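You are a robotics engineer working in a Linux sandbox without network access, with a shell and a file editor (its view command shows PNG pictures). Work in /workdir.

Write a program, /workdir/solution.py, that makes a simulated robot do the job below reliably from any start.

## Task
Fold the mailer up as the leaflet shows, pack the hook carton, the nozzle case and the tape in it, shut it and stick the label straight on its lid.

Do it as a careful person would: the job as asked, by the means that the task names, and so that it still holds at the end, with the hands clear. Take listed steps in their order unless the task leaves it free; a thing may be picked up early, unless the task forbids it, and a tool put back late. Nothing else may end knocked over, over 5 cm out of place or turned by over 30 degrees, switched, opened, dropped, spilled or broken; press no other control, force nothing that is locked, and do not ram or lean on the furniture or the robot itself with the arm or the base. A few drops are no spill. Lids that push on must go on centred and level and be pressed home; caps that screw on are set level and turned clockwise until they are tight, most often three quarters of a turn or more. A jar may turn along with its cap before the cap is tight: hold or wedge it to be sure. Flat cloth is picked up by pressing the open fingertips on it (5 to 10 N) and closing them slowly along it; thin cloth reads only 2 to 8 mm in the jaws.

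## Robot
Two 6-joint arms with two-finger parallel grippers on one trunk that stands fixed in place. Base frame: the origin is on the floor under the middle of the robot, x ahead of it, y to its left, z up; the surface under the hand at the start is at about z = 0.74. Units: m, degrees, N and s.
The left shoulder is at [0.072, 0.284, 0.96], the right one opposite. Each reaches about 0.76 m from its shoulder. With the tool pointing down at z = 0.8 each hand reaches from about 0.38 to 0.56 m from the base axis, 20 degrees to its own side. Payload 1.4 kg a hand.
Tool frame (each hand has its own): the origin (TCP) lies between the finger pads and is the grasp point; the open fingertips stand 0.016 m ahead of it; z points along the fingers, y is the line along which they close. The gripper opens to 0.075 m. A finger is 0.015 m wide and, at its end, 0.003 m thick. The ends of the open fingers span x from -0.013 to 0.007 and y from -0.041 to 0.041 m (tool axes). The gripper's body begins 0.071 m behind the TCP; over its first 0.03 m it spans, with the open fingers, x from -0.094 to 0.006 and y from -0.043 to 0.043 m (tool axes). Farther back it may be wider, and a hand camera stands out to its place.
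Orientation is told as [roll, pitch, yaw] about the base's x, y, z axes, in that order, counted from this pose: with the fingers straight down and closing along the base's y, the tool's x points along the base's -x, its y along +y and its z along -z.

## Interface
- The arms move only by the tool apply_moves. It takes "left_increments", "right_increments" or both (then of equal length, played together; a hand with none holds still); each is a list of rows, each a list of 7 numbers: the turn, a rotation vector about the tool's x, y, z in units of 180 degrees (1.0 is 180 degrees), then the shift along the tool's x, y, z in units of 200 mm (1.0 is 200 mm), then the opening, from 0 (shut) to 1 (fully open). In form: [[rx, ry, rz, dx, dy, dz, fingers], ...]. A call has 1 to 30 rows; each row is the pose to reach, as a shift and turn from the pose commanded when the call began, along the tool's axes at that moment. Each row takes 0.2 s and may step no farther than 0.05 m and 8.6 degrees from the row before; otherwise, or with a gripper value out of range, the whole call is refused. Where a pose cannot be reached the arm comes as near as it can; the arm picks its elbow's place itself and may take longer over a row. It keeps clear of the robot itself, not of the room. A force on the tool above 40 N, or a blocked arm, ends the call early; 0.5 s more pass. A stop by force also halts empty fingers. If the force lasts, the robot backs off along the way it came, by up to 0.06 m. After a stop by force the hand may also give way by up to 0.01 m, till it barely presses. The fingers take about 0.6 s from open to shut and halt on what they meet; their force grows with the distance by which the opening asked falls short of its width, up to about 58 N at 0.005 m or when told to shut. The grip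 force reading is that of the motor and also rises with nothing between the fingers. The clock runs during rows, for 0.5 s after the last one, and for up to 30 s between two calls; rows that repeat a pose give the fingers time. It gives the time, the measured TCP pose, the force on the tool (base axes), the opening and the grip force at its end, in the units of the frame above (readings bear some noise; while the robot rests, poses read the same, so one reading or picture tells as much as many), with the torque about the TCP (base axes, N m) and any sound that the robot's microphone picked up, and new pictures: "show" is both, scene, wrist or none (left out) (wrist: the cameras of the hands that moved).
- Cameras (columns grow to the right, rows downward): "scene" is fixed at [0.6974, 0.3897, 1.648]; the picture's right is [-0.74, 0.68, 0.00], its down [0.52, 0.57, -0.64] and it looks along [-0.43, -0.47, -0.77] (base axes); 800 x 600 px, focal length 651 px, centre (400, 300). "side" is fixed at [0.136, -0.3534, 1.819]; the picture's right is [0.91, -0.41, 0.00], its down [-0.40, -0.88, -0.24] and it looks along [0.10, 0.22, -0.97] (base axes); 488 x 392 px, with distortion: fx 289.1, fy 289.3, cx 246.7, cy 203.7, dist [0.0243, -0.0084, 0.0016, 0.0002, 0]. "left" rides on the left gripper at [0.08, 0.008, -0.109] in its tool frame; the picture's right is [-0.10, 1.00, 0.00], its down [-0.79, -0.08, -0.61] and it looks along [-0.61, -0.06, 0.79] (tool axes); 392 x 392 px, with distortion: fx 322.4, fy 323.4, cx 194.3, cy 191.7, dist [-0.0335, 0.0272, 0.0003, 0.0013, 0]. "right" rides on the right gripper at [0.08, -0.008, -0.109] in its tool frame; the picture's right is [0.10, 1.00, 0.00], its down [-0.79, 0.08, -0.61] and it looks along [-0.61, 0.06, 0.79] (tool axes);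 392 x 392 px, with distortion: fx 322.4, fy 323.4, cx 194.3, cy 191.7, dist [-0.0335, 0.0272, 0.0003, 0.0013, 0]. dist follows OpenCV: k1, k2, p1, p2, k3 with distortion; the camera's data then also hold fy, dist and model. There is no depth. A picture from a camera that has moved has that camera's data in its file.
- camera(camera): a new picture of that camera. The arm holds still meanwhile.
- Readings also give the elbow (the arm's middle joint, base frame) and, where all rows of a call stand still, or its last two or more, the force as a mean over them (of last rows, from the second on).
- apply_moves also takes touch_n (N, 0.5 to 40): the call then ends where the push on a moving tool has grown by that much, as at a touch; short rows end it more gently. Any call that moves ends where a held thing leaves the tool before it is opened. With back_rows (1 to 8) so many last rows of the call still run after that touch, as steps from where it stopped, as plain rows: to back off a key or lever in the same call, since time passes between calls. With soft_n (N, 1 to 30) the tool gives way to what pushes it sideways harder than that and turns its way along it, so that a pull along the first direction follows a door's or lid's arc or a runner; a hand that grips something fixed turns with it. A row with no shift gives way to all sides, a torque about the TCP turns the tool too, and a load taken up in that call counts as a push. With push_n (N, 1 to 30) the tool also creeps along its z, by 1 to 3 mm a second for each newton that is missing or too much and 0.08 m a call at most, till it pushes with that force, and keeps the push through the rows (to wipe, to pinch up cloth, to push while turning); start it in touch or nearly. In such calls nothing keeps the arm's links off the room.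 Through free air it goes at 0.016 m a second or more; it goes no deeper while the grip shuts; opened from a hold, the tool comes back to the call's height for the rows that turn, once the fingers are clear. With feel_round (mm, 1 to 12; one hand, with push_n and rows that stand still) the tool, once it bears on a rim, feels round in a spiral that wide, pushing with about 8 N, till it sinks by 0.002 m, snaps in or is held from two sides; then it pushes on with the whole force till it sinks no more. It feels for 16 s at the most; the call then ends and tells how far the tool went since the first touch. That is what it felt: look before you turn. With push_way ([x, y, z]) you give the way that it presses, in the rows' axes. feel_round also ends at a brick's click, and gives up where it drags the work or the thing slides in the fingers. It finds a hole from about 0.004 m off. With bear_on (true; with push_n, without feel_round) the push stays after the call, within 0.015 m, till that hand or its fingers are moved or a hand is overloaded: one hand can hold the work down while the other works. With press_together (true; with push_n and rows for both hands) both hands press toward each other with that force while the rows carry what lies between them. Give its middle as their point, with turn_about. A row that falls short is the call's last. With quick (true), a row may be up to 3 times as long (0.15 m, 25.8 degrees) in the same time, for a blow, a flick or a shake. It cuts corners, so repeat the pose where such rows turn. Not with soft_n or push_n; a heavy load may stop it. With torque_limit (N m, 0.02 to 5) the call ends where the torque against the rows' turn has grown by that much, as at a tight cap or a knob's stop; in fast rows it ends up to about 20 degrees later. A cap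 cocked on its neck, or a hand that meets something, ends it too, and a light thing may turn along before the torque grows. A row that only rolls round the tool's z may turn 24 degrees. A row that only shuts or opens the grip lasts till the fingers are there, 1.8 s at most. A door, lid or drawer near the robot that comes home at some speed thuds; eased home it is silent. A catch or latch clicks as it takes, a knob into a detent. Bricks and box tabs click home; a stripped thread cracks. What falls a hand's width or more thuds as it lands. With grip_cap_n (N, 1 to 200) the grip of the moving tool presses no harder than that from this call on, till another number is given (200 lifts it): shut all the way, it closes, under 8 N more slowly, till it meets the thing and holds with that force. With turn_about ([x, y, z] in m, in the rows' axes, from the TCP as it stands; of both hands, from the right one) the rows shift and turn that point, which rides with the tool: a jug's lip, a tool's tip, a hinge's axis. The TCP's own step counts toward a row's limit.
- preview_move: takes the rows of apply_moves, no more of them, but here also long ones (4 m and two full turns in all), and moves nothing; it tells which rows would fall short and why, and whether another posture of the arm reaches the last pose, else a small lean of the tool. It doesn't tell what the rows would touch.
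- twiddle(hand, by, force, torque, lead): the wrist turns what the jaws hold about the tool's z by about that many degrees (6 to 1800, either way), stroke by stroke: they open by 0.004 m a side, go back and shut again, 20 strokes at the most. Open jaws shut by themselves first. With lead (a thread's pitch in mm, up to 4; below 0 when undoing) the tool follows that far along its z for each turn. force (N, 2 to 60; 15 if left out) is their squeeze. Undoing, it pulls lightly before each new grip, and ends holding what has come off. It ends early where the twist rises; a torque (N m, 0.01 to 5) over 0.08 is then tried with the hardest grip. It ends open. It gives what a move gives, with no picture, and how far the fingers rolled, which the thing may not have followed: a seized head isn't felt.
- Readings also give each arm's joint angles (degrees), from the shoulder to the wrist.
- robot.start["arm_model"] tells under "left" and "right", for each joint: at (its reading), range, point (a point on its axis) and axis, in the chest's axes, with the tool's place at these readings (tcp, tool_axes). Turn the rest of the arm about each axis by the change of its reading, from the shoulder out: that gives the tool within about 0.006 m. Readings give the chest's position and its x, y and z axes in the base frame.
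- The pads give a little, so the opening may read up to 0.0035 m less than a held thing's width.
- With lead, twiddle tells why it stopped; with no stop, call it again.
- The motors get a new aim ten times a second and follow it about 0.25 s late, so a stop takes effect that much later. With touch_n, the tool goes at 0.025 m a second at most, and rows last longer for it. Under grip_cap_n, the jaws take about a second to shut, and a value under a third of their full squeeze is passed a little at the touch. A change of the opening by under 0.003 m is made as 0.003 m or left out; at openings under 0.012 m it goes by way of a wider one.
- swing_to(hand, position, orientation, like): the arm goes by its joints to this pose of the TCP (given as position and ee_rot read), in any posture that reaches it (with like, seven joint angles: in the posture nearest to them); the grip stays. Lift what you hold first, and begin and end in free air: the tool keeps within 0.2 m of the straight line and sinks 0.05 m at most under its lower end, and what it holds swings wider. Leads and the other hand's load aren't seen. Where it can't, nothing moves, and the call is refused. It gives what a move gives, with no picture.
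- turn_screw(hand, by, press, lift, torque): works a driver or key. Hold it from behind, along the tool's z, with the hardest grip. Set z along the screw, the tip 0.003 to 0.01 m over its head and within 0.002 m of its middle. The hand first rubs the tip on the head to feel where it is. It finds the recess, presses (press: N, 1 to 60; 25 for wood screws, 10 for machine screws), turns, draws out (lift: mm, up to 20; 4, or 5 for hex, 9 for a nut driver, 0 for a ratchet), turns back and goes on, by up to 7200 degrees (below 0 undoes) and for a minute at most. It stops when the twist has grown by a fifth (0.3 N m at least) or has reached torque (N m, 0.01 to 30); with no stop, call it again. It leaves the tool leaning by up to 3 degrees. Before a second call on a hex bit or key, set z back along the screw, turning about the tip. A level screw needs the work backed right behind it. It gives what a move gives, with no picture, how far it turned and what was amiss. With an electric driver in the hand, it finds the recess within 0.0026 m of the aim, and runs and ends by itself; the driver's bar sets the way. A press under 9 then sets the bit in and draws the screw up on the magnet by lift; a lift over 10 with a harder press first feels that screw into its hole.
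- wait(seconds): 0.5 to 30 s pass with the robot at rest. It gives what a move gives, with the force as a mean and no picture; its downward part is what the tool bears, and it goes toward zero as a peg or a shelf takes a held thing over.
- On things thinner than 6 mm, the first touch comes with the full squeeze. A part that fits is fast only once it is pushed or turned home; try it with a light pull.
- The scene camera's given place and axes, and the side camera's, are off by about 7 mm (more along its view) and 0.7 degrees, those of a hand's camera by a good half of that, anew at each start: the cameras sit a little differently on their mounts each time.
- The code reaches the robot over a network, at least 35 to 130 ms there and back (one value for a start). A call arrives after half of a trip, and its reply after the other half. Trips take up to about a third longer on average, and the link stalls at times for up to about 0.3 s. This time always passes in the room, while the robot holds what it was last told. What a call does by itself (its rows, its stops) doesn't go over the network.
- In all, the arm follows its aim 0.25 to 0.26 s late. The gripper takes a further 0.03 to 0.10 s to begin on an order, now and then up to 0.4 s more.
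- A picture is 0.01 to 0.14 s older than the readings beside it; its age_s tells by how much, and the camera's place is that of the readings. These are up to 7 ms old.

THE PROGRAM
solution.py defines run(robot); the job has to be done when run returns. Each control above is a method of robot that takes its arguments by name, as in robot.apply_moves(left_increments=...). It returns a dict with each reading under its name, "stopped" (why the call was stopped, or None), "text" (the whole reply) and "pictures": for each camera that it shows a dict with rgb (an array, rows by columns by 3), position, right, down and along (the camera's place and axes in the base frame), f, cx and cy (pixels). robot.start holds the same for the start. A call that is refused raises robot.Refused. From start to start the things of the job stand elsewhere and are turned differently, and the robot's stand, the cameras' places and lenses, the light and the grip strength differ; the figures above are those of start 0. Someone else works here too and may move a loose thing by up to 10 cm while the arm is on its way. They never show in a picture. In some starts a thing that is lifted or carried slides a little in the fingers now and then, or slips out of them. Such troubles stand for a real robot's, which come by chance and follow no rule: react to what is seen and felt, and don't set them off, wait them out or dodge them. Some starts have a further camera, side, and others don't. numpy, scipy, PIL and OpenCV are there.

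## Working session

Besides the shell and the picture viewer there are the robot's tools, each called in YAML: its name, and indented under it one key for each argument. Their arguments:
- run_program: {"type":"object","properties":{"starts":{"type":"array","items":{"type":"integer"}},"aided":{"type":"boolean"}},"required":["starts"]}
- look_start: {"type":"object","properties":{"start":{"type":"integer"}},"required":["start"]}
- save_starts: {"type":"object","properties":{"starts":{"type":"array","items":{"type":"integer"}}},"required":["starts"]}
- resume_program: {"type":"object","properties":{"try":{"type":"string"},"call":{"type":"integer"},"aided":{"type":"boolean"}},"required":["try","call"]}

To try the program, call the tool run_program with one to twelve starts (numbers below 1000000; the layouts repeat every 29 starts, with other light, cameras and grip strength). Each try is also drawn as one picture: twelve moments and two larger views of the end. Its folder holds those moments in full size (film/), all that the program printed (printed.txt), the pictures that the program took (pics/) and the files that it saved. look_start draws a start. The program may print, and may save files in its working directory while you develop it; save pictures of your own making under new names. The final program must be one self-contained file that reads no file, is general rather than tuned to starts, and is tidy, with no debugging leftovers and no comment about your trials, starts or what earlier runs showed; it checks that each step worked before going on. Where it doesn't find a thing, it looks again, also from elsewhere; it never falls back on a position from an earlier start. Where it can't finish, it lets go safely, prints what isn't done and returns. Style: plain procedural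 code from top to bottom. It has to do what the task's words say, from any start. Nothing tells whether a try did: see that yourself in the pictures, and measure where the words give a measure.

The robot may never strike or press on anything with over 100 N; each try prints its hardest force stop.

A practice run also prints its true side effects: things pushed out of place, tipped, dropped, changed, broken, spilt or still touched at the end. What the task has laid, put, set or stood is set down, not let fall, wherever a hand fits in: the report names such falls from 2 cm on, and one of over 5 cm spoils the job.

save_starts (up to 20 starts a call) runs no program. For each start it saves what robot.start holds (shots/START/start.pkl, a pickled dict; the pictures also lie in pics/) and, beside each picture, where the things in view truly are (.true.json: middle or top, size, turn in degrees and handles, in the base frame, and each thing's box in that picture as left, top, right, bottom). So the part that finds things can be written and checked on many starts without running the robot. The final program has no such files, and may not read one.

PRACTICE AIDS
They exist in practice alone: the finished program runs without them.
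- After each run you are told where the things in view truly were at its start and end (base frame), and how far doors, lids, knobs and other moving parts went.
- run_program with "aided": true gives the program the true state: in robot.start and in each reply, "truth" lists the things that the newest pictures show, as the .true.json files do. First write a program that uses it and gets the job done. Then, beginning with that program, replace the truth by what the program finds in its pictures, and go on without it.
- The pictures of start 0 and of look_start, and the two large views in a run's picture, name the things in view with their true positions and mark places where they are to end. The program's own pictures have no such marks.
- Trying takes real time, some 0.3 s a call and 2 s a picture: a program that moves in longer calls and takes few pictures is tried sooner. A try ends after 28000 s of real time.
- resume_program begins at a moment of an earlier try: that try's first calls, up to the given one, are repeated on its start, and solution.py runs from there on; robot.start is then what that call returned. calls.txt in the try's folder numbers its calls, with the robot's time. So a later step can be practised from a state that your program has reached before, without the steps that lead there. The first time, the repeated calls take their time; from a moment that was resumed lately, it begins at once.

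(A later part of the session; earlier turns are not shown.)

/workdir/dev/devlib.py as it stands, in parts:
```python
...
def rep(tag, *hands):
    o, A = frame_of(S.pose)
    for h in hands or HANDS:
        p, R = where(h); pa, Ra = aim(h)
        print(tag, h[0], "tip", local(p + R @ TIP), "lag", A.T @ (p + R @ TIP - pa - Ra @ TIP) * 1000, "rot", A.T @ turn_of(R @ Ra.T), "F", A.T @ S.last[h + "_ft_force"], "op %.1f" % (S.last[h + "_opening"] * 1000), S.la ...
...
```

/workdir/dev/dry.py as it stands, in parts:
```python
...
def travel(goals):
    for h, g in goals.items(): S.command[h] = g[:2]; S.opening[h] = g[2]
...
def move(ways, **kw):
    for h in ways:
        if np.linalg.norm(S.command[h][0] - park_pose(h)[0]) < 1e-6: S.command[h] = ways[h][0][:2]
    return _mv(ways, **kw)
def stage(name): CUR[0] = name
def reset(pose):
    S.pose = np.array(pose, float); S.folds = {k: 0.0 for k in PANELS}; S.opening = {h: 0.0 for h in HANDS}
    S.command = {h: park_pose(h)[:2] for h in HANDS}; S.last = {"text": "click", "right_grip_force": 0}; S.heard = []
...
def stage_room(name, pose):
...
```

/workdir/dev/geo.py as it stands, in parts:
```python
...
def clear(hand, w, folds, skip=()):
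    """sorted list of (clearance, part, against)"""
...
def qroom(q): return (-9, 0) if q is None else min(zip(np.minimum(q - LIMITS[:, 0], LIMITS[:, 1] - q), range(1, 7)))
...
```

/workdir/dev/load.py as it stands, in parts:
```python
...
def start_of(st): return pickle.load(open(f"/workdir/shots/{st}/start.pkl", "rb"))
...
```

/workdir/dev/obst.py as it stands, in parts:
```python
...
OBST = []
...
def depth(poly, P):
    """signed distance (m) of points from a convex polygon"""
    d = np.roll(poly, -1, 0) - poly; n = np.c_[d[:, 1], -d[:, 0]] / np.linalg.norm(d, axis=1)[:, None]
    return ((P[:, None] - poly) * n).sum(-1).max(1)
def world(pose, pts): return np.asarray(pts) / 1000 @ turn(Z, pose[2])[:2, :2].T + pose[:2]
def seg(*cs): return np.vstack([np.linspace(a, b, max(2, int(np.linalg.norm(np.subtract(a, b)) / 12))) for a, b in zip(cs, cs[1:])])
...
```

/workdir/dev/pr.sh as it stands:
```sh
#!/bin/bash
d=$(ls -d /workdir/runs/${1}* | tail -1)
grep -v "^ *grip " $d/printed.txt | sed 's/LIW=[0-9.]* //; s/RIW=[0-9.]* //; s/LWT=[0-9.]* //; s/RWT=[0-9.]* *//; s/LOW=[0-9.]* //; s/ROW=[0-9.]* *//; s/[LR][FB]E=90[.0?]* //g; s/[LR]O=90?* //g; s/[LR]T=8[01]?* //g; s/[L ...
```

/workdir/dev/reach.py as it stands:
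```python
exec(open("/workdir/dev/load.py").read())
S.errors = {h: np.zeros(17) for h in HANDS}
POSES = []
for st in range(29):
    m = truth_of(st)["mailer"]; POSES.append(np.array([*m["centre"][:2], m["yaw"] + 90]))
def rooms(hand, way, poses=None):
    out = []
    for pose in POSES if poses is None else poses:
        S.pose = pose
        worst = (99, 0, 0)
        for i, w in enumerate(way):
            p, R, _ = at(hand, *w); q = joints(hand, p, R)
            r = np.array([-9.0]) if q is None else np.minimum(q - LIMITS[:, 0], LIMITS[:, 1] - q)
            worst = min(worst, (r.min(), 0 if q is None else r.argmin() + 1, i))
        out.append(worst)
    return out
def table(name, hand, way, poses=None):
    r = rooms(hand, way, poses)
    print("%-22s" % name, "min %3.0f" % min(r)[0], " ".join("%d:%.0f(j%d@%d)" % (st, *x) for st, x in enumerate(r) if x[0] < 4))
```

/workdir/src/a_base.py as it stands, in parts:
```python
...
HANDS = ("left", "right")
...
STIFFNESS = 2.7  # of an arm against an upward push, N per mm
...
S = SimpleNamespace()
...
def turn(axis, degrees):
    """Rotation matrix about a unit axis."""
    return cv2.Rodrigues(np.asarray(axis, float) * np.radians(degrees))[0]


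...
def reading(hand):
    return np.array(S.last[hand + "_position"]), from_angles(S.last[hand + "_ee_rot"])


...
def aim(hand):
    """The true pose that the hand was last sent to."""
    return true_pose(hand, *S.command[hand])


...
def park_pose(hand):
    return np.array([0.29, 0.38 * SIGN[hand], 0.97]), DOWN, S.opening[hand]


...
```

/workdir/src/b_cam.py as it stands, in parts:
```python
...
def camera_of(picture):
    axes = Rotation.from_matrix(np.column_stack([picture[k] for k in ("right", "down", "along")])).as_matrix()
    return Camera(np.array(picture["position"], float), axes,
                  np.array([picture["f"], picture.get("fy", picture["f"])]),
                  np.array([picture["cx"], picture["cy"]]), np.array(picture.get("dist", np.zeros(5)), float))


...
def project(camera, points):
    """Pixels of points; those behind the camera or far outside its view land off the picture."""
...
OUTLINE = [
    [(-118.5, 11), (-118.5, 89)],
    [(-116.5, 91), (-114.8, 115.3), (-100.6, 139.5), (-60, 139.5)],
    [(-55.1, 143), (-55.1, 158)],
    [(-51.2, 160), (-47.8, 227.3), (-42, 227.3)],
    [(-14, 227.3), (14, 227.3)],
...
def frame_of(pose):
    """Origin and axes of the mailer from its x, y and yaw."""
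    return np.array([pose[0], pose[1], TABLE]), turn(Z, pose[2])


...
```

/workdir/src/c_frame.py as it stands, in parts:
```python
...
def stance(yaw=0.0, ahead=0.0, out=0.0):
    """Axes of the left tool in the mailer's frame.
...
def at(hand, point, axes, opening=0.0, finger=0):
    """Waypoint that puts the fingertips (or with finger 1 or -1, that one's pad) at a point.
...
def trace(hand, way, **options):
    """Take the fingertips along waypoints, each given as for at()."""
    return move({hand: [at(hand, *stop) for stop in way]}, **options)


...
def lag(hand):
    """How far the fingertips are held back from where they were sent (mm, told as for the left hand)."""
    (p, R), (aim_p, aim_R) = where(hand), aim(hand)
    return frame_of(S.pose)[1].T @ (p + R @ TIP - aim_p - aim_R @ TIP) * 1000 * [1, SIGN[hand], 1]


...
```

```bash
cd /workdir && cat dev/t13.py dev/t12.py; cat > dev/t16.py <<'E'
exec(open("/workdir/dev/obst.py").read().split("\nif __name__")[0])
SIDE = np.array([c for l in OUTLINE for c in l]); BLANK=np.vstack([SIDE, SIDE[::-1]*[1,-1]])
def free_y(obst, footprint, spots, low, high, now):
    pts = seg(*footprint, footprint[0])
    def gap(y): return min(depth(o, world(np.array([x,y,yaw]), pts)).min() for o in obst for x,yaw in spots)
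    y = max(np.arange(low, high+1e-6, 0.005), key=lambda y: min(gap(y),0.035)-0.05*abs(y-now))
    return y, gap(y)
flat=[(-120,-140),(-55,-228),(55,-228),(120,-201),(197,-138),(283,-70),(283,70),(197,138),(90,184),(55,228),(-55,228),(-120,140)]
walls=[(-120,-207),(-55,-228),(55,-228),(55,228),(-55,228),(-120,180)]
right=[(-90,-130),(-15,-250),(45,-250),(55,228),(-55,228)]
left=[(-180,215),(-45,310),(45,310),(180,270),(60,-130),(-60,-130)]
for s in range(29):
    x=np.clip(POSES[s][0],0.29,0.35); out=[]; y=POSES[s][1]
    y,g=free_y(OBST[s],flat,[(x,4)],-0.13,0.10,y); out.append((y,g)); goal=np.array([x,y,4])
    y,g=free_y(OBST[s],walls,[(0.35,-15),(0.435,14),(0.35,18)],-0.12,0.09,y); out.append((y,g))
    y,g=free_y(OBST[s],right,[(0.39,0)],-0.09,0.12,y); out.append((y,g))
    y,g=free_y(OBST[s],left,[(0.39,0)],-0.15,0.06,y); out.append((y,g))
    res=[]
    for st in ((0,0,10),(0,10,10),(-45,5,15),(-90,5,15),(45,5,10)):
        reset(POSES[s]); stage("d%d%s"%(s,st))
        for h in HANDS: trace(h,[((0,125,50),stance(*st)),((0,125,0),stance(*st))])
        r=[stage_room(CUR[0],p) for p in (POSES[s],goal)]
        res.append("%3.0f%s/%3.0f"%(*min(r)[:2],min(a[2] for a in r)))
    print("%2d"%s, "%.2f %5.2f %3.0f"%tuple(POSES[s]), " ".join("%5.2f(%3.0f)"%(y,g*1000) for y,g in out), "|", " ".join(res))
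E
python3 dev/t16.py
```

```text
exec(open("/workdir/dev/t12.py").read())
def boxd(P, c, h): return np.linalg.norm(np.maximum(np.abs(P - c) - h, 0), axis=1).min()
def st(b, slant, roll=0, op=0, flip=0, back=0):
    d = np.array([-np.cos(np.radians(b)), 0, np.sin(np.radians(b))])
    A = turn(X, roll) @ label_axes(b, slant) @ turn(Z, 180 * flip)
    return np.array([-18, 40, 75]) + (15 + back) * d, A, op
def score(hand, w):
    parts, q = hand_parts(hand, w); o, A = frame_of(S.pose)
    b = min(body_dist(P @ A.T + o * 1000).min() for P in parts.values())
    t = min(P[:, 2].min() for P in parts.values())
    f = min(boxd(P, [37.5, 0, 37.5], [59, 60, 37.5]) for P in parts.values())
    return qroom(q)[0], b, t, f
if __name__ == "__main__":
  for s, (c, yaw) in enumerate(LAB):
    S.pose = np.array([c[0], c[1], yaw]); out = []
    for hand in HANDS:
      for flip in (0, 1):
        ok = []
        for b in (15, 25, 35, 45, 55):
            sl = []
            for slant in range(-30, 91, 10):
                if room(hand, *at(hand, *st(b, slant, flip=flip))[:2]) < 4: continue
                r = [score(hand, w) for w in (st(b, slant, 0, 30, flip, 25), st(b, slant, 0, 30, flip))]
                r = np.min(r, 0)
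                if r[0] > 4 and r[1] > 30 and r[2] > 8 and r[3] > 2: sl.append(slant)
            if sl: ok.append("%d:%d..%d" % (b, sl[0], sl[-1]))
        if ok: out.append("%s%d %s" % (hand[0], flip, " ".join(ok[:4])))
    print(s, "%.2f %.2f %.0f" % tuple(S.pose), " | ".join(out))
exec(open("/workdir/dev/geo.py").read())
LAB = [(np.array(truth_of(s)["label"]["centre"]), truth_of(s)["label"]["yaw"] + 90) for s in range(29)]

def body(w, hand="left"):
    parts, q = hand_parts(hand, w); o, A = frame_of(S.pose)
    return min((body_dist(P @ A.T + o * 1000).min(), k) for k, P in parts.items())
 0 0.31 -0.11  21 -0.06( 39) -0.06( 32) -0.04( 25) -0.14( 40) |  46r4/ 54  39r3/ 34  42r3/ 33  19r6/ 59   3l6/ 66
 1 0.44 -0.13 -11 -0.10( 36) -0.03( 34) -0.03( 39) -0.12( 36) |  -5l3/113  35l3/ 85  28l3/103  37r6/142  32l6/125
 2 0.32 -0.11  -2 -0.10( 68) -0.09( 35) -0.09( 37) -0.15( 19) |  47r3/ 85  35r3/ 61  38r3/ 76  31r3/111  29l6/ 97
 3 0.38  0.00  -3  0.00( 42)  0.01( 32)  0.01( 25) -0.08( 36) |  45l4/113  49l3/ 85  53l3/103  47l3/142  48l3/125
 4 0.27 -0.08  -6  0.03( 35)  0.04( 35)  0.04( 41) -0.03( 37) |  31r3/ 58  22r3/ 39  24r3/ 34  19r3/ 56  21r3/ 65
 5 0.35  0.02  13  0.06( 37)  0.06( 32)  0.08( 26) -0.01( 35) |  42r4/ 97  42l3/ 73  45l3/ 80  41l3/124  40l3/118
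 6 0.32  0.00  19  0.04( 37)  0.02( 21)  0.02( 22) -0.07( 34) |  41l3/ 61  34l3/ 38  37l3/ 43  35l3/ 75  25l6/ 82
 7 0.41 -0.07  31 -0.07( 46) -0.06( 37) -0.05( 37) -0.05( 39) |  23r4/112  41r4/ 85  33r4/ 79  12r6/112   5l6/125
 8 0.37 -0.13 -18 -0.04( 36) -0.03( 29) -0.02( 26) -0.12( 38) |  26l4/102  37r3/ 74  40l4/ 88  34r3/132  37r3/125
 9 0.46 -0.05   4 -0.04( 37) -0.02( 38) -0.01( 38) -0.03( 37) |  33r4/113  50r4/ 85  45r4/103  41r6/142  41l6/125
10 0.43 -0.18 -11 -0.13( 39) -0.09( 36) -0.09( 62) -0.14( 37) | -11l3/113  21l3/ 85  10l3/103  28l3/142  25l3/125
11 0.29  0.02  -4  0.02( 35)  0.09( 28)  0.09( 39)  0.02( 36) |  44l3/ 67  34l3/ 43  37l3/ 57  32l3/ 86  33l3/ 78
12 0.26 -0.09 -23 -0.04( 28) -0.04( 36) -0.04( 46) -0.11( 35) |  18r3/ 44  11r3/ 31  14r3/ 31  12r3/ 25   8r3/ 25
13 0.36 -0.14 -15 -0.11( 37) -0.10( 39) -0.08( 37) -0.15( 20) |  32l4/ 96  35r3/ 67  38r3/ 82  32r3/124  31l6/120
14 0.42  0.05   1  0.06( 38)  0.09( 26)  0.09( 37)  0.02( 39) |  39r4/113  44l3/ 85  47l3/103  41l3/142  44l3/125
15 0.35 -0.13 -12 -0.06( 33) -0.06( 24) -0.05( 19) -0.14( 36) |  36l4/ 98  37r3/ 70  40r3/ 88  33r3/128  38r3/121
16 0.47  0.00  -5  0.04( 39)  0.04( 35)  0.06( 38) -0.05( 36) |  27l4/113  46l4/ 85  40l4/103  43l3/142  41l4/125
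17 0.38  0.09  -6  0.10( 11)  0.09(  2)  0.12( 10)  0.05( 38) |  44l4/113  42l3/ 85  45l3/103  36l6/142  34r6/125
18 0.36  0.04  -5  0.04( 52)  0.04( 40)  0.05( 39)  0.00( 35) |  47l4/113  46l3/ 85  49l3/103  43l3/142  42r6/125
19 0.33  0.04  14  0.05( 53)  0.05( 37)  0.05( 39) -0.03( 40) |  43l3/ 75  34l3/ 50  37l3/ 58  33l3/ 97  31l3/ 95
20 0.33 -0.06  13 -0.05( 35) -0.05( 38) -0.04( 39) -0.12( 38) |  47r4/ 75  44r3/ 51  47r3/ 59  36r6/ 97  24l6/ 94
21 0.26 -0.10   0 -0.05( 37) -0.03( 10) -0.03(  5) -0.12( 18) |  34r3/ 56  23r3/ 35  26r3/ 44  19r3/ 65  25r3/ 63
22 0.43  0.07   5  0.08(105)  0.08( 63)  0.08(105)  0.06( 39) |  31r4/113  43l3/ 85  44r4/103  39l3/142  44l3/125
23 0.31  0.07   1  0.06( 38)  0.06( 45)  0.06( 53)  0.00( 35) |  44l3/ 76  33l3/ 51  36l3/ 67  31l3/ 99  33l3/ 88
24 0.35 -0.05 -20 -0.05( 36) -0.04( 37) -0.03( 36) -0.04( 39) |  36l4/ 87  35r3/ 59  38r3/ 65  35r3/106  32r3/111
25 0.30 -0.02  -6  0.02( 38)  0.03( 37)  0.03( 39) -0.03( 36) |  44r3/ 72  35r3/ 47  38r3/ 57  34r3/ 88  33r3/ 83
26 0.41  0.01 -16  0.06( 38)  0.05( 18)  0.07( 14) -0.03( 29) |  32l4/113  44l3/ 85  43l4/103  36l6/142  35r6/125
27 0.31 -0.05  -4  0.01( 37)  0.06( 26)  0.06( 31) -0.03( 36) |  45r3/ 78  35r3/ 54  38r3/ 69  33r3/101  35r3/ 90
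28 0.33  0.00   4  0.04( 39)  0.05( 35)  0.06( 30) -0.03( 39) |  50r4/ 95  41l3/ 70  44l3/ 86  38l3/122  40l3/107
```

```bash
cd /workdir && python3 - <<'E'
import re
def sub(f,a,b,c=1):
    s=open(f).read(); assert a in s,(f,a); open(f,'w').write(s.replace(a,b,c))
# ---- placing
open("src/d_place.py","w").write('''

# ---------------------------------------------------------------- room on the table

# What the mailer and the hands take up low over the table in each part of the job (u, v in mm).
FOOTPRINTS = {
    "flat": [(-120, -140), (-55, -228), (55, -228), (120, -201), (197, -138), (283, -70), (283, 70), (197, 138),
             (55, 228), (-55, 228), (-120, 140)],
    "walls": [(-120, -207), (-55, -228), (55, -228), (55, 228), (-55, 228), (-120, 180)],
    "right side": [(-90, -130), (-15, -250), (45, -250), (55, 228), (-55, 228)],
    "left side": [(-180, 215), (-45, 310), (45, 310), (180, 270), (60, -130), (-60, -130)],
    "wings": [(-60, -110), (60, -110), (75, 300), (15, 300), (-180, 110)],
    "box": [(-60, -100), (60, -100), (60, 180), (-180, 180)]}


def free_y(footprint, spots, low, high):
    """The y, near the present one, at which a footprint clears the tray and the feeder at each (x, yaw)."""
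    corners = np.array(FOOTPRINTS[footprint]) / 1000
    edge = np.linspace(corners, np.roll(corners, -1, 0), 8).reshape(-1, 2)
    points = np.vstack([edge @ turn(Z, yaw)[:2, :2].T + [x, 0] for x, yaw in spots])

    def merit(y):
        gap = min(-cv2.pointPolygonTest(np.float32(outline), (x, v + y), True) for outline in S.obstacles for x, v in points)
        return min(gap, 0.035) - 0.05 * abs(y - S.pose[1])

    return max(np.arange(low, high + 0.001, 0.005), key=merit)


def bear_down(force, *hands):
    """Lower or raise the hands till each presses down with about that force."""
    for _ in range(10):
        missing = {hand: force / STIFFNESS - lag(hand)[2] for hand in hands}
        if max(map(abs, missing.values())) < 1:
            break
        move({hand: [(aim(hand)[0] - Z * missing[hand] / 1000, aim(hand)[1], S.opening[hand])] for hand in hands}, step=0.005)


def drag_blank():
    """Slide the flat blank under both hands' fingertips to where they can work on it."""
    x = np.clip(S.pose[0], 0.29, 0.35)
    goal, start = np.array([x, free_y("flat", [(x, 4)], -0.13, 0.1), 4]), S.pose
    count = int(np.ceil(np.abs((goal - start) / [0.04, 0.04, 8]).max()))
    if np.abs((goal - start) / [0.012, 0.012, 3]).max() < 1:
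        return
    axes = stance(-90, 5, 15)
    travel({hand: at(hand, (0, 120, 70), axes) for hand in HANDS})
    move({hand: [at(hand, (0, 120, 14), axes)] for hand in HANDS}, step=0.01)
    bear_down(10, *HANDS)
    rep("down")
    for S.pose in np.linspace(start, goal, count + 1)[1:]:
        ways = {}
        for hand in HANDS:
            p, R, _ = at(hand, (0, 120, 0), axes)
            ways[hand] = [(np.r_[p[:2], aim(hand)[0][2]], R, 0)]
        move(ways, step=0.01, swing=3)
        bear_down(10, *HANDS)
        rep("dragged")
    move({hand: [(aim(hand)[0] + Z * 0.02, aim(hand)[1], 0)] for hand in HANDS}, step=0.01)
    move({hand: [at(hand, (0, 120, 90), axes)] for hand in HANDS})
    travel({hand: park_pose(hand) for hand in HANDS})
''')
s=open("src/f_sides.py").read()
s=re.sub(r'def bear_down\(hand, force\):.*?\n\n\n','',s,1,flags=re.S)
open("src/f_sides.py","w").write("\n\n"+s+"\n")
for f in ("src/f_sides.py","src/h_lid.py","src/i_label.py"):
    s=open(f).read(); s=re.sub(r'bear_down\(("?\w+"?), (\d+)\)',r'bear_down(\2, \1)',s); open(f,'w').write(s)
E
cat > dev/t17.py <<'E'
exec(open("/workdir/dev/geo.py").read())
S.mount={}
st=start_of(0)
for hand in HANDS:
    S.last=st; camera,(p,R)=camera_of(st["pictures"][hand]),reading(hand)
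    S.mount[hand]=camera._replace(p=R.T@(camera.p-p),R=R.T@camera.R)
folds={"back":80,"front":85}
poses=[(0.39,-0.15,0),(0.39,0.09,0),(0.35,0,-15),(0.435,0.09,20),(0.435,-0.12,5),(0.3,0.1,4),(0.3,-0.13,4),(0.45,0.03,0),(0.45,-0.12,0)]
for pt,stn in [((-20,150,130),(-90,0,15)),((-30,150,130),(-45,0,25)),((-50,170,130),(0,-5,40)),((-40,160,130),(-30,5,30)),((-30,165,140),(-60,5,22))]:
    w=(np.array(pt,float),stance(*stn),75); out=[]
    for pose in poses:
        S.pose=np.array(pose,float)
        for h in HANDS:
            c,q=clear(h,w,folds); out.append((qroom(q),c[0],pose,h))
    S.pose=np.array([0.39,0,0.])
    p,R,_=at("left",*w); cam=S.mount["left"]; cam=cam._replace(p=p+R@cam.p,R=R@cam.R)
    o,A=frame_of(S.pose)
    px=project(cam,np.array([[-54,90,0],[54,90,0],[-54,-90,66],[54,-90,66],[54,0,170],[0,228,0]])/1000@A.T+o)
    a=np.array([-54.,60,48]); hold=(a,stance(-90,0,26),0)
    print(pt,stn,"room",min(out,key=lambda o:o[0])[::2],"clear",min(o[1] for o in out),"gap",gap(w,hold),"cam",A.T@(cam.p-o)*1000); print("   ",px.round().tolist())
E
python3 dev/t17.py
```

```text
(-20, 150, 130) (-90, 0, 15) room ((np.float64(15.331039555268447), 4), (0.435, 0.09, 20)) clear (np.float64(54.19618006179819), 'finger', 'left wing') gap (np.float64(116.68508171831859), 'house', 'arm') cam [-12.8 259.4 230. ]
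    [[158.0, 101.0], [285.0, 89.0], [183.0, 262.0], [276.0, 256.0], [314.0, 331.0], [213.0, -132.0]]
(-30, 150, 130) (-45, 0, 25) room ((np.float64(12.299021883822235), 4), (0.435, 0.09, 20)) clear (np.float64(59.59589519797256), 'finger', 'left wing') gap (np.float64(126.32143456721904), 'finger', 'house') cam [-81.3 258.6 217.2]
    [[171.0, 47.0], [266.0, 127.0], [68.0, 186.0], [149.0, 231.0], [157.0, 316.0], [392.0, -52.0]]
(-50, 170, 130) (0, -5, 40) room ((np.float64(2.807585554631345), 4), (0.435, 0.09, 20)) clear (np.float64(61.87925057142877), 'finger', 'body') gap (np.float64(153.01421030141853), 'finger', 'house') cam [-121.6  255.8  227.7]
    [[222.0, 71.0], [221.0, 180.0], [42.0, 63.0], [69.0, 157.0], [19.0, 231.0], [381.0, 176.0]]
(-40, 160, 130) (-30, 5, 30) room ((np.float64(23.284392579371172), 4), (0.435, 0.09, 20)) clear (np.float64(65.58584971533249), 'finger', 'body') gap (np.float64(140.15394909331405), 'finger', 'house') cam [-112.7  262.4  209.1]
    [[179.0, 37.0], [251.0, 130.0], [44.0, 145.0], [118.0, 201.0], [119.0, 289.0], [404.0, 11.0]]
(-30, 165, 140) (-60, 5, 22) room ((np.float64(21.632356408795005), 4), (0.435, 0.09, 20)) clear (np.float64(62.56344346815921), 'finger', 'body') gap (np.float64(138.05296087457833), 'house', 'arm') cam [-71.3 279.2 225.3]
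    [[147.0, 65.0], [257.0, 107.0], [99.0, 216.0], [183.0, 235.0], [208.0, 309.0], [308.0, -90.0]]<stdin>:67: DeprecationWarning: 'count' is passed as positional argument
```

```bash
cd /workdir && ls runs/077_start28 | head -20; for r in 049 072 076 077 078 086 098 102; do echo "== $r"; f=$(ls runs/${r}_start28/*.py 2>/dev/null | head -1); [ -n "$f" ] && sed -n '/^def run(robot)/,$p' $f; done
```

```text
calls.txt
ck_f.pkl
ck_g.pkl
ck_h.pkl
film
film.png
log.pkl
pics
printed.txt
solution.py
== 049
def run(robot):
    restore(robot, "/workdir/runs/048_start28/ck_b.pkl")
    bear_down("left", np.array(FRONT_GRIP[0]) + [-3.6, 3.5, -5], FRONT_GRIP[1], 15); locate(); tell("", "left")
    trace("right", [((60, 200, 130), stance(0, 0, 30), 0)])
    fold_ear("right", "back", 138); locate("back ear")
    fold_ear("right", "front", 138); locate("front ear"); checkpoint("a")
    dump()
== 072
def run(robot):
    restore(robot, "/workdir/runs/071_start28/ck_b.pkl")
    prepare_side("left"); checkpoint("c")
    tilt_front_wall("right", 90); locate("tilted")
    pinch_ears("left"); let_go("right", 45, 70); locate("pinched"); checkpoint("d")
    roll_side("right"); locate("rolled"); checkpoint("e")
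    dump()
== 076
def run(robot):
    restore(robot, "/workdir/runs/072_start28/ck_c.pkl")
    tilt_front_wall("right", 90); locate("tilted")
    pinch_ears("left"); let_go("right", 45, 70); locate("pinched"); checkpoint("d")
    ok = roll_side("right"); locate("rolled"); checkpoint("e")
    if ok:
        let_go("left", 28, 80); locate("swapped"); checkpoint("f")
        ok = roll_side("left"); locate("rolled"); checkpoint("g")
    if ok:
        let_go("left", 30, 80); let_go("right", 30, 80); move({h: [park_pose(h)] for h in HANDS}); locate("done"); checkpoint("h")
    dump()
== 077
def run(robot):
    restore(robot, "/workdir/runs/076_start28/ck_e.pkl")
    hold_side("right"); rep("held", "right")
    let_go("left", 28, 80); locate("swapped"); checkpoint("f")
    ok = roll_side("left"); locate("rolled"); checkpoint("g")
    if ok:
        let_go("left", 30, 80); let_go("right", 30, 80); move({h: [park_pose(h)] for h in HANDS}); locate("done"); checkpoint("h")
    dump()
== 078
def run(robot):
    restore(robot, "/workdir/runs/077_start28/ck_h.pkl")
    for name in GOODS:
        c, yaw = cheat_item(name)
        lean, by_ends = pick(name, c, yaw); peek("lifted", "right", "right")
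        put_in(name, lean, by_ends); locate("put"); show_items(); look("right")
    park("right"); locate("packed"); show_items(); checkpoint("i")
    dump()
== 086
def run(robot):
    restore(robot, "/workdir/runs/078_start28/ck_i.pkl")
    locate(); S.folds.setdefault("lid", 0)
    take_side("left"); shift_mailer("left", (0.45, -0.03, 0)); bear_down("left", 25); locate("shifted")
    crease_flap(); locate("flap"); 
    let_go("left", 26, 70); trace("left", [((-40, 170, 150), leaning(20, 40), 26)]); locate("free"); checkpoint("j")
    crease_wings(); locate("wings"); checkpoint("k")
    dump()
== 098
def run(robot):
    restore(robot, "/workdir/runs/094_start28/ck_l.pkl")
    S.command["left"] = reading("left")
    locate()
    travel({"left": park_pose("left")})
    shift_mailer("right", (0.422, -0.03, 0)); 
    leave_side("right")
    locate("free"); checkpoint("l")
    shut_lid("right")
    locate("shut"); checkpoint("n")
    dump()
== 102
def run(robot):
    restore(robot, "/workdir/runs/098_start28/ck_l.pkl")
    locate("free")
    shut_lid("right")
    locate("shut"); checkpoint("n")
    dump()
```

```bash
cd /workdir && for r in 048 069 070 071 092 093 094; do echo "== $r"; sed -n '/^def run(robot)/,$p' runs/${r}_start28/solution.py; done; dev/pr.sh 077 | head -70
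```

```text
== 048
def run(robot):
    restore(robot, "/workdir/runs/036_start28/ck_a.pkl")
    y = 0.04
    raise_back_wall(y)
    take_ear("front", 45); checkpoint("a")
    raise_front_wall(y); tell("handover", "left", "right")
    trace("right", [ear_grip("front", 90, 10, 45, 25)], rest=3)
    trace("right", [ear_grip("front", 90, 10, 45, 25, 55)])
    trace("left", [(np.array(FRONT_GRIP[0]) - [0, 0, 5], FRONT_GRIP[1])], step=0.005)
    park("right"); locate("held"); tell("held", "left"); checkpoint("b")
    dump()
== 069
def run(robot):
    restore(robot, "/workdir/runs/055_start28/ck_b.pkl")
    hand = "right"; A = leaning(0, 40)
    trace(hand, [((0, 190, 150), leaning(20, 25), 28), ((-15, 94, 110), A, 28), ((14, 94, 75), A, 28)]); locate("above")
    trace(hand, [((14, 94, 32), A, 28)], step=0.015); peek("down", hand, hand); checkpoint("a")
    trace(hand, [((14, 90, 32), A, 0)], rest=4, grip_cap_n=8); peek("cap", hand, hand)
    for z in (22, 14, 8):
        trace(hand, [((13, 90, z), A, 0)], step=0.004); peek("z %d" % z, hand, hand)
    trace(hand, [((13, 90, 8), A, 0)], rest=2, grip_cap_n=200); peek("firm", hand, hand)
    point, axes = FRONT_GRIP
    trace("left", [(point, axes, 0)]); trace("left", [(point, axes, 45)], rest=2)
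    trace("left", [(point - 60 * axes[:, 2], axes, 45), ((60, 200, 150), stance(0, 0, 30), 0)]); locate("released"); peek("rel", hand, hand); checkpoint("b")
    dump()
== 070
def run(robot):
    restore(robot, "/workdir/runs/069_start28/ck_b.pkl")
    axes = leaning(0, 40)
    carry("right", [((0.39, -0.02, 0), ((11, 90, 9), axes, 0))], step=0.015); locate("carried"); rep("", "right")
    bear_down("right", (11, 90, 9), axes, 19)
    fold_ear("left", "back"); locate("back ear")
    fold_ear("left", "front"); locate("front ear"); checkpoint("a")
    raise_side("left"); locate("raised"); checkpoint("b")
    roll_side("left"); checkpoint("c")
    dump()
== 071
def run(robot):
    restore(robot, "/workdir/runs/053_start28/ck_a.pkl")
    tilt_front_wall("left", 82); locate("tilted")
    raise_side("right"); locate("raised")
    shift_mailer("left", (0.39, -0.02, 0)); locate("shifted"); checkpoint("a")
    take_front_wall("right"); let_go("left", 45, 70); bear_down("right", 19); locate("swapped"); checkpoint("b")
    prepare_side("left"); checkpoint("c")
    tilt_front_wall("right", 90); locate("tilted")
    pinch_ears("left"); let_go("right", 45, 70); locate("pinched"); checkpoint("d")
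    dump()
== 092
def run(robot):
    restore(robot, "/workdir/runs/086_start28/ck_j.pkl")
    locate()
    shift_mailer("left", (0.42, 0, 0)); bear_down("left", 20); locate("shifted")
    crease_wing("right"); locate("creased")
    flatten_wing("right", 12); locate("right wing")
    take_side("right")
    let_go("left", 26, 70)
    locate("swapped")
    crease_wing("left"); locate("creased")
    flatten_wing("left", 14)
    locate("left wing"); checkpoint("l")
    hold_rim("left")
    let_go("right", 26, 70)
    locate("rim"); checkpoint("m")
    shut_lid("right")
    locate("shut"); checkpoint("n")
    dump()
== 093
def run(robot):
    restore(robot, "/workdir/runs/086_start28/ck_j.pkl")
    locate()
    take_side("left"); locate("taken"); shift_mailer("left", (0.41, 0, 0)); bear_down("left", 20); locate("shifted")
    crease_wing("right"); locate("creased")
    flatten_wing("right", 12); locate("right wing")
    take_side("right")
    let_go("left", 26, 70)
    locate("swapped")
    crease_wing("left"); locate("creased")
    flatten_wing("left", 14)
    locate("left wing"); checkpoint("l")
    hold_rim("left")
    let_go("right", 26, 70)
    locate("rim"); checkpoint("m")
    shut_lid("right")
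    locate("shut"); checkpoint("n")
    dump()
== 094
def run(robot):
    restore(robot, "/workdir/runs/086_start28/ck_j.pkl")
    locate()
    take_side("left"); locate("taken"); shift_mailer("left", (0.41, 0, 0)); bear_down("left", 20); locate("shifted")
    crease_wing("right"); locate("creased")
    flatten_wing("right", 12); locate("right wing")
    take_side("right")
    let_go("left", 26, 70)
    locate("swapped")
    crease_wing("left"); locate("creased")
    flatten_wing("left", 14)
    locate("left wing"); checkpoint("l")
    hold_rim("left")
    let_go("right", 26, 70)
    locate("rim"); checkpoint("m")
    shut_lid("right")
    locate("shut"); checkpoint("n")
    dump()
held r tip [ 10.2 -90.8 20.9] lag [ 2.2 -0.8 6.9] rot [-0.3 -0.6 -0.1] F [-6.8 -2.8 16.5] op 8.4 
swapped t307 moved [2. 0.1] 1 tilt 0 LFE=87 LO=35 LT=13 back=87? RW=-16? front=87 LBE=82
CK f call 227 t 306.6 wall 125
over RBE=89.5 RFE=89.5 
 l tip [-8.8 53.5 79.2] lag [1.2 1.4 2.3] rot [ 0.2 -0.7 0.1] F [-1.9 3.8 1.9] op 9.9 
open LBE=88.9 LFE=88.9 RBE=89.5 RFE=89.5 
 l tip [-8.6 75.3 73.7] lag [ 1.4 -1.7 1.7] rot [-0.3 -0. 0.4] F [ 1.6 -1.8 0.3] op 69.6 
half LBE=89.1 LFE=89.1 RBE=89.5 RFE=89.5 
 l tip [-7.7 75.8 45.5] lag [ 2.3 -1.2 2.5] rot [-0.3 -0.6 0.1] F [-3.8 2.6 3.1] op 55.8 
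rolled LBE=89.8 LFE=89.8 RBE=89.6 RFE=89.6 
 l tip [-5.1 84.7 25.4] lag [ 3. -1.3 3.4] rot [-0.3 -0.7 -0. ] F [ 1. -1.5 2. ] op 26.1 
squeezed LBE=89.5 LFE=89.5 RBE=89.8 RFE=89.8 
 l tip [-5. 91. 26.4] lag [3. 1. 2.4] rot [ 0.2 -0.5 0.2] F [-0.5 1. 1.4] op 8.4 
light LBE=89.5 LFE=89.5 RBE=89.7 RFE=89.7 
 l tip [-5.5 90.2 25.8] lag [2.5 0.2 3.8] rot [ 0.2 -0.6 0.2] F [-2.6 2. 8. ] op 9.0 
SOUND heard: click, click
slid LBE=89.8 LFE=89.8 RBE=89.7 RFE=89.7 
 l tip [-1.4 91.6 10.8] lag [6.6 1.6 8.8] rot [ 0.5 -1.7 0.1] F [-4. 3.9 14.5] op 9.3 heard: click, click
rolled t322 moved [ 2. -1.] -1 tilt 0 LI=100 back=87? RW=-16? front=87? LBE=90
CK g call 244 t 322.3 wall 164
done t332 moved [0. 0.] 0 tilt 0 LI=100? back=89 RW=-16 front=87? LBE=90?
CK h call 253 t 331.9 wall 179
```

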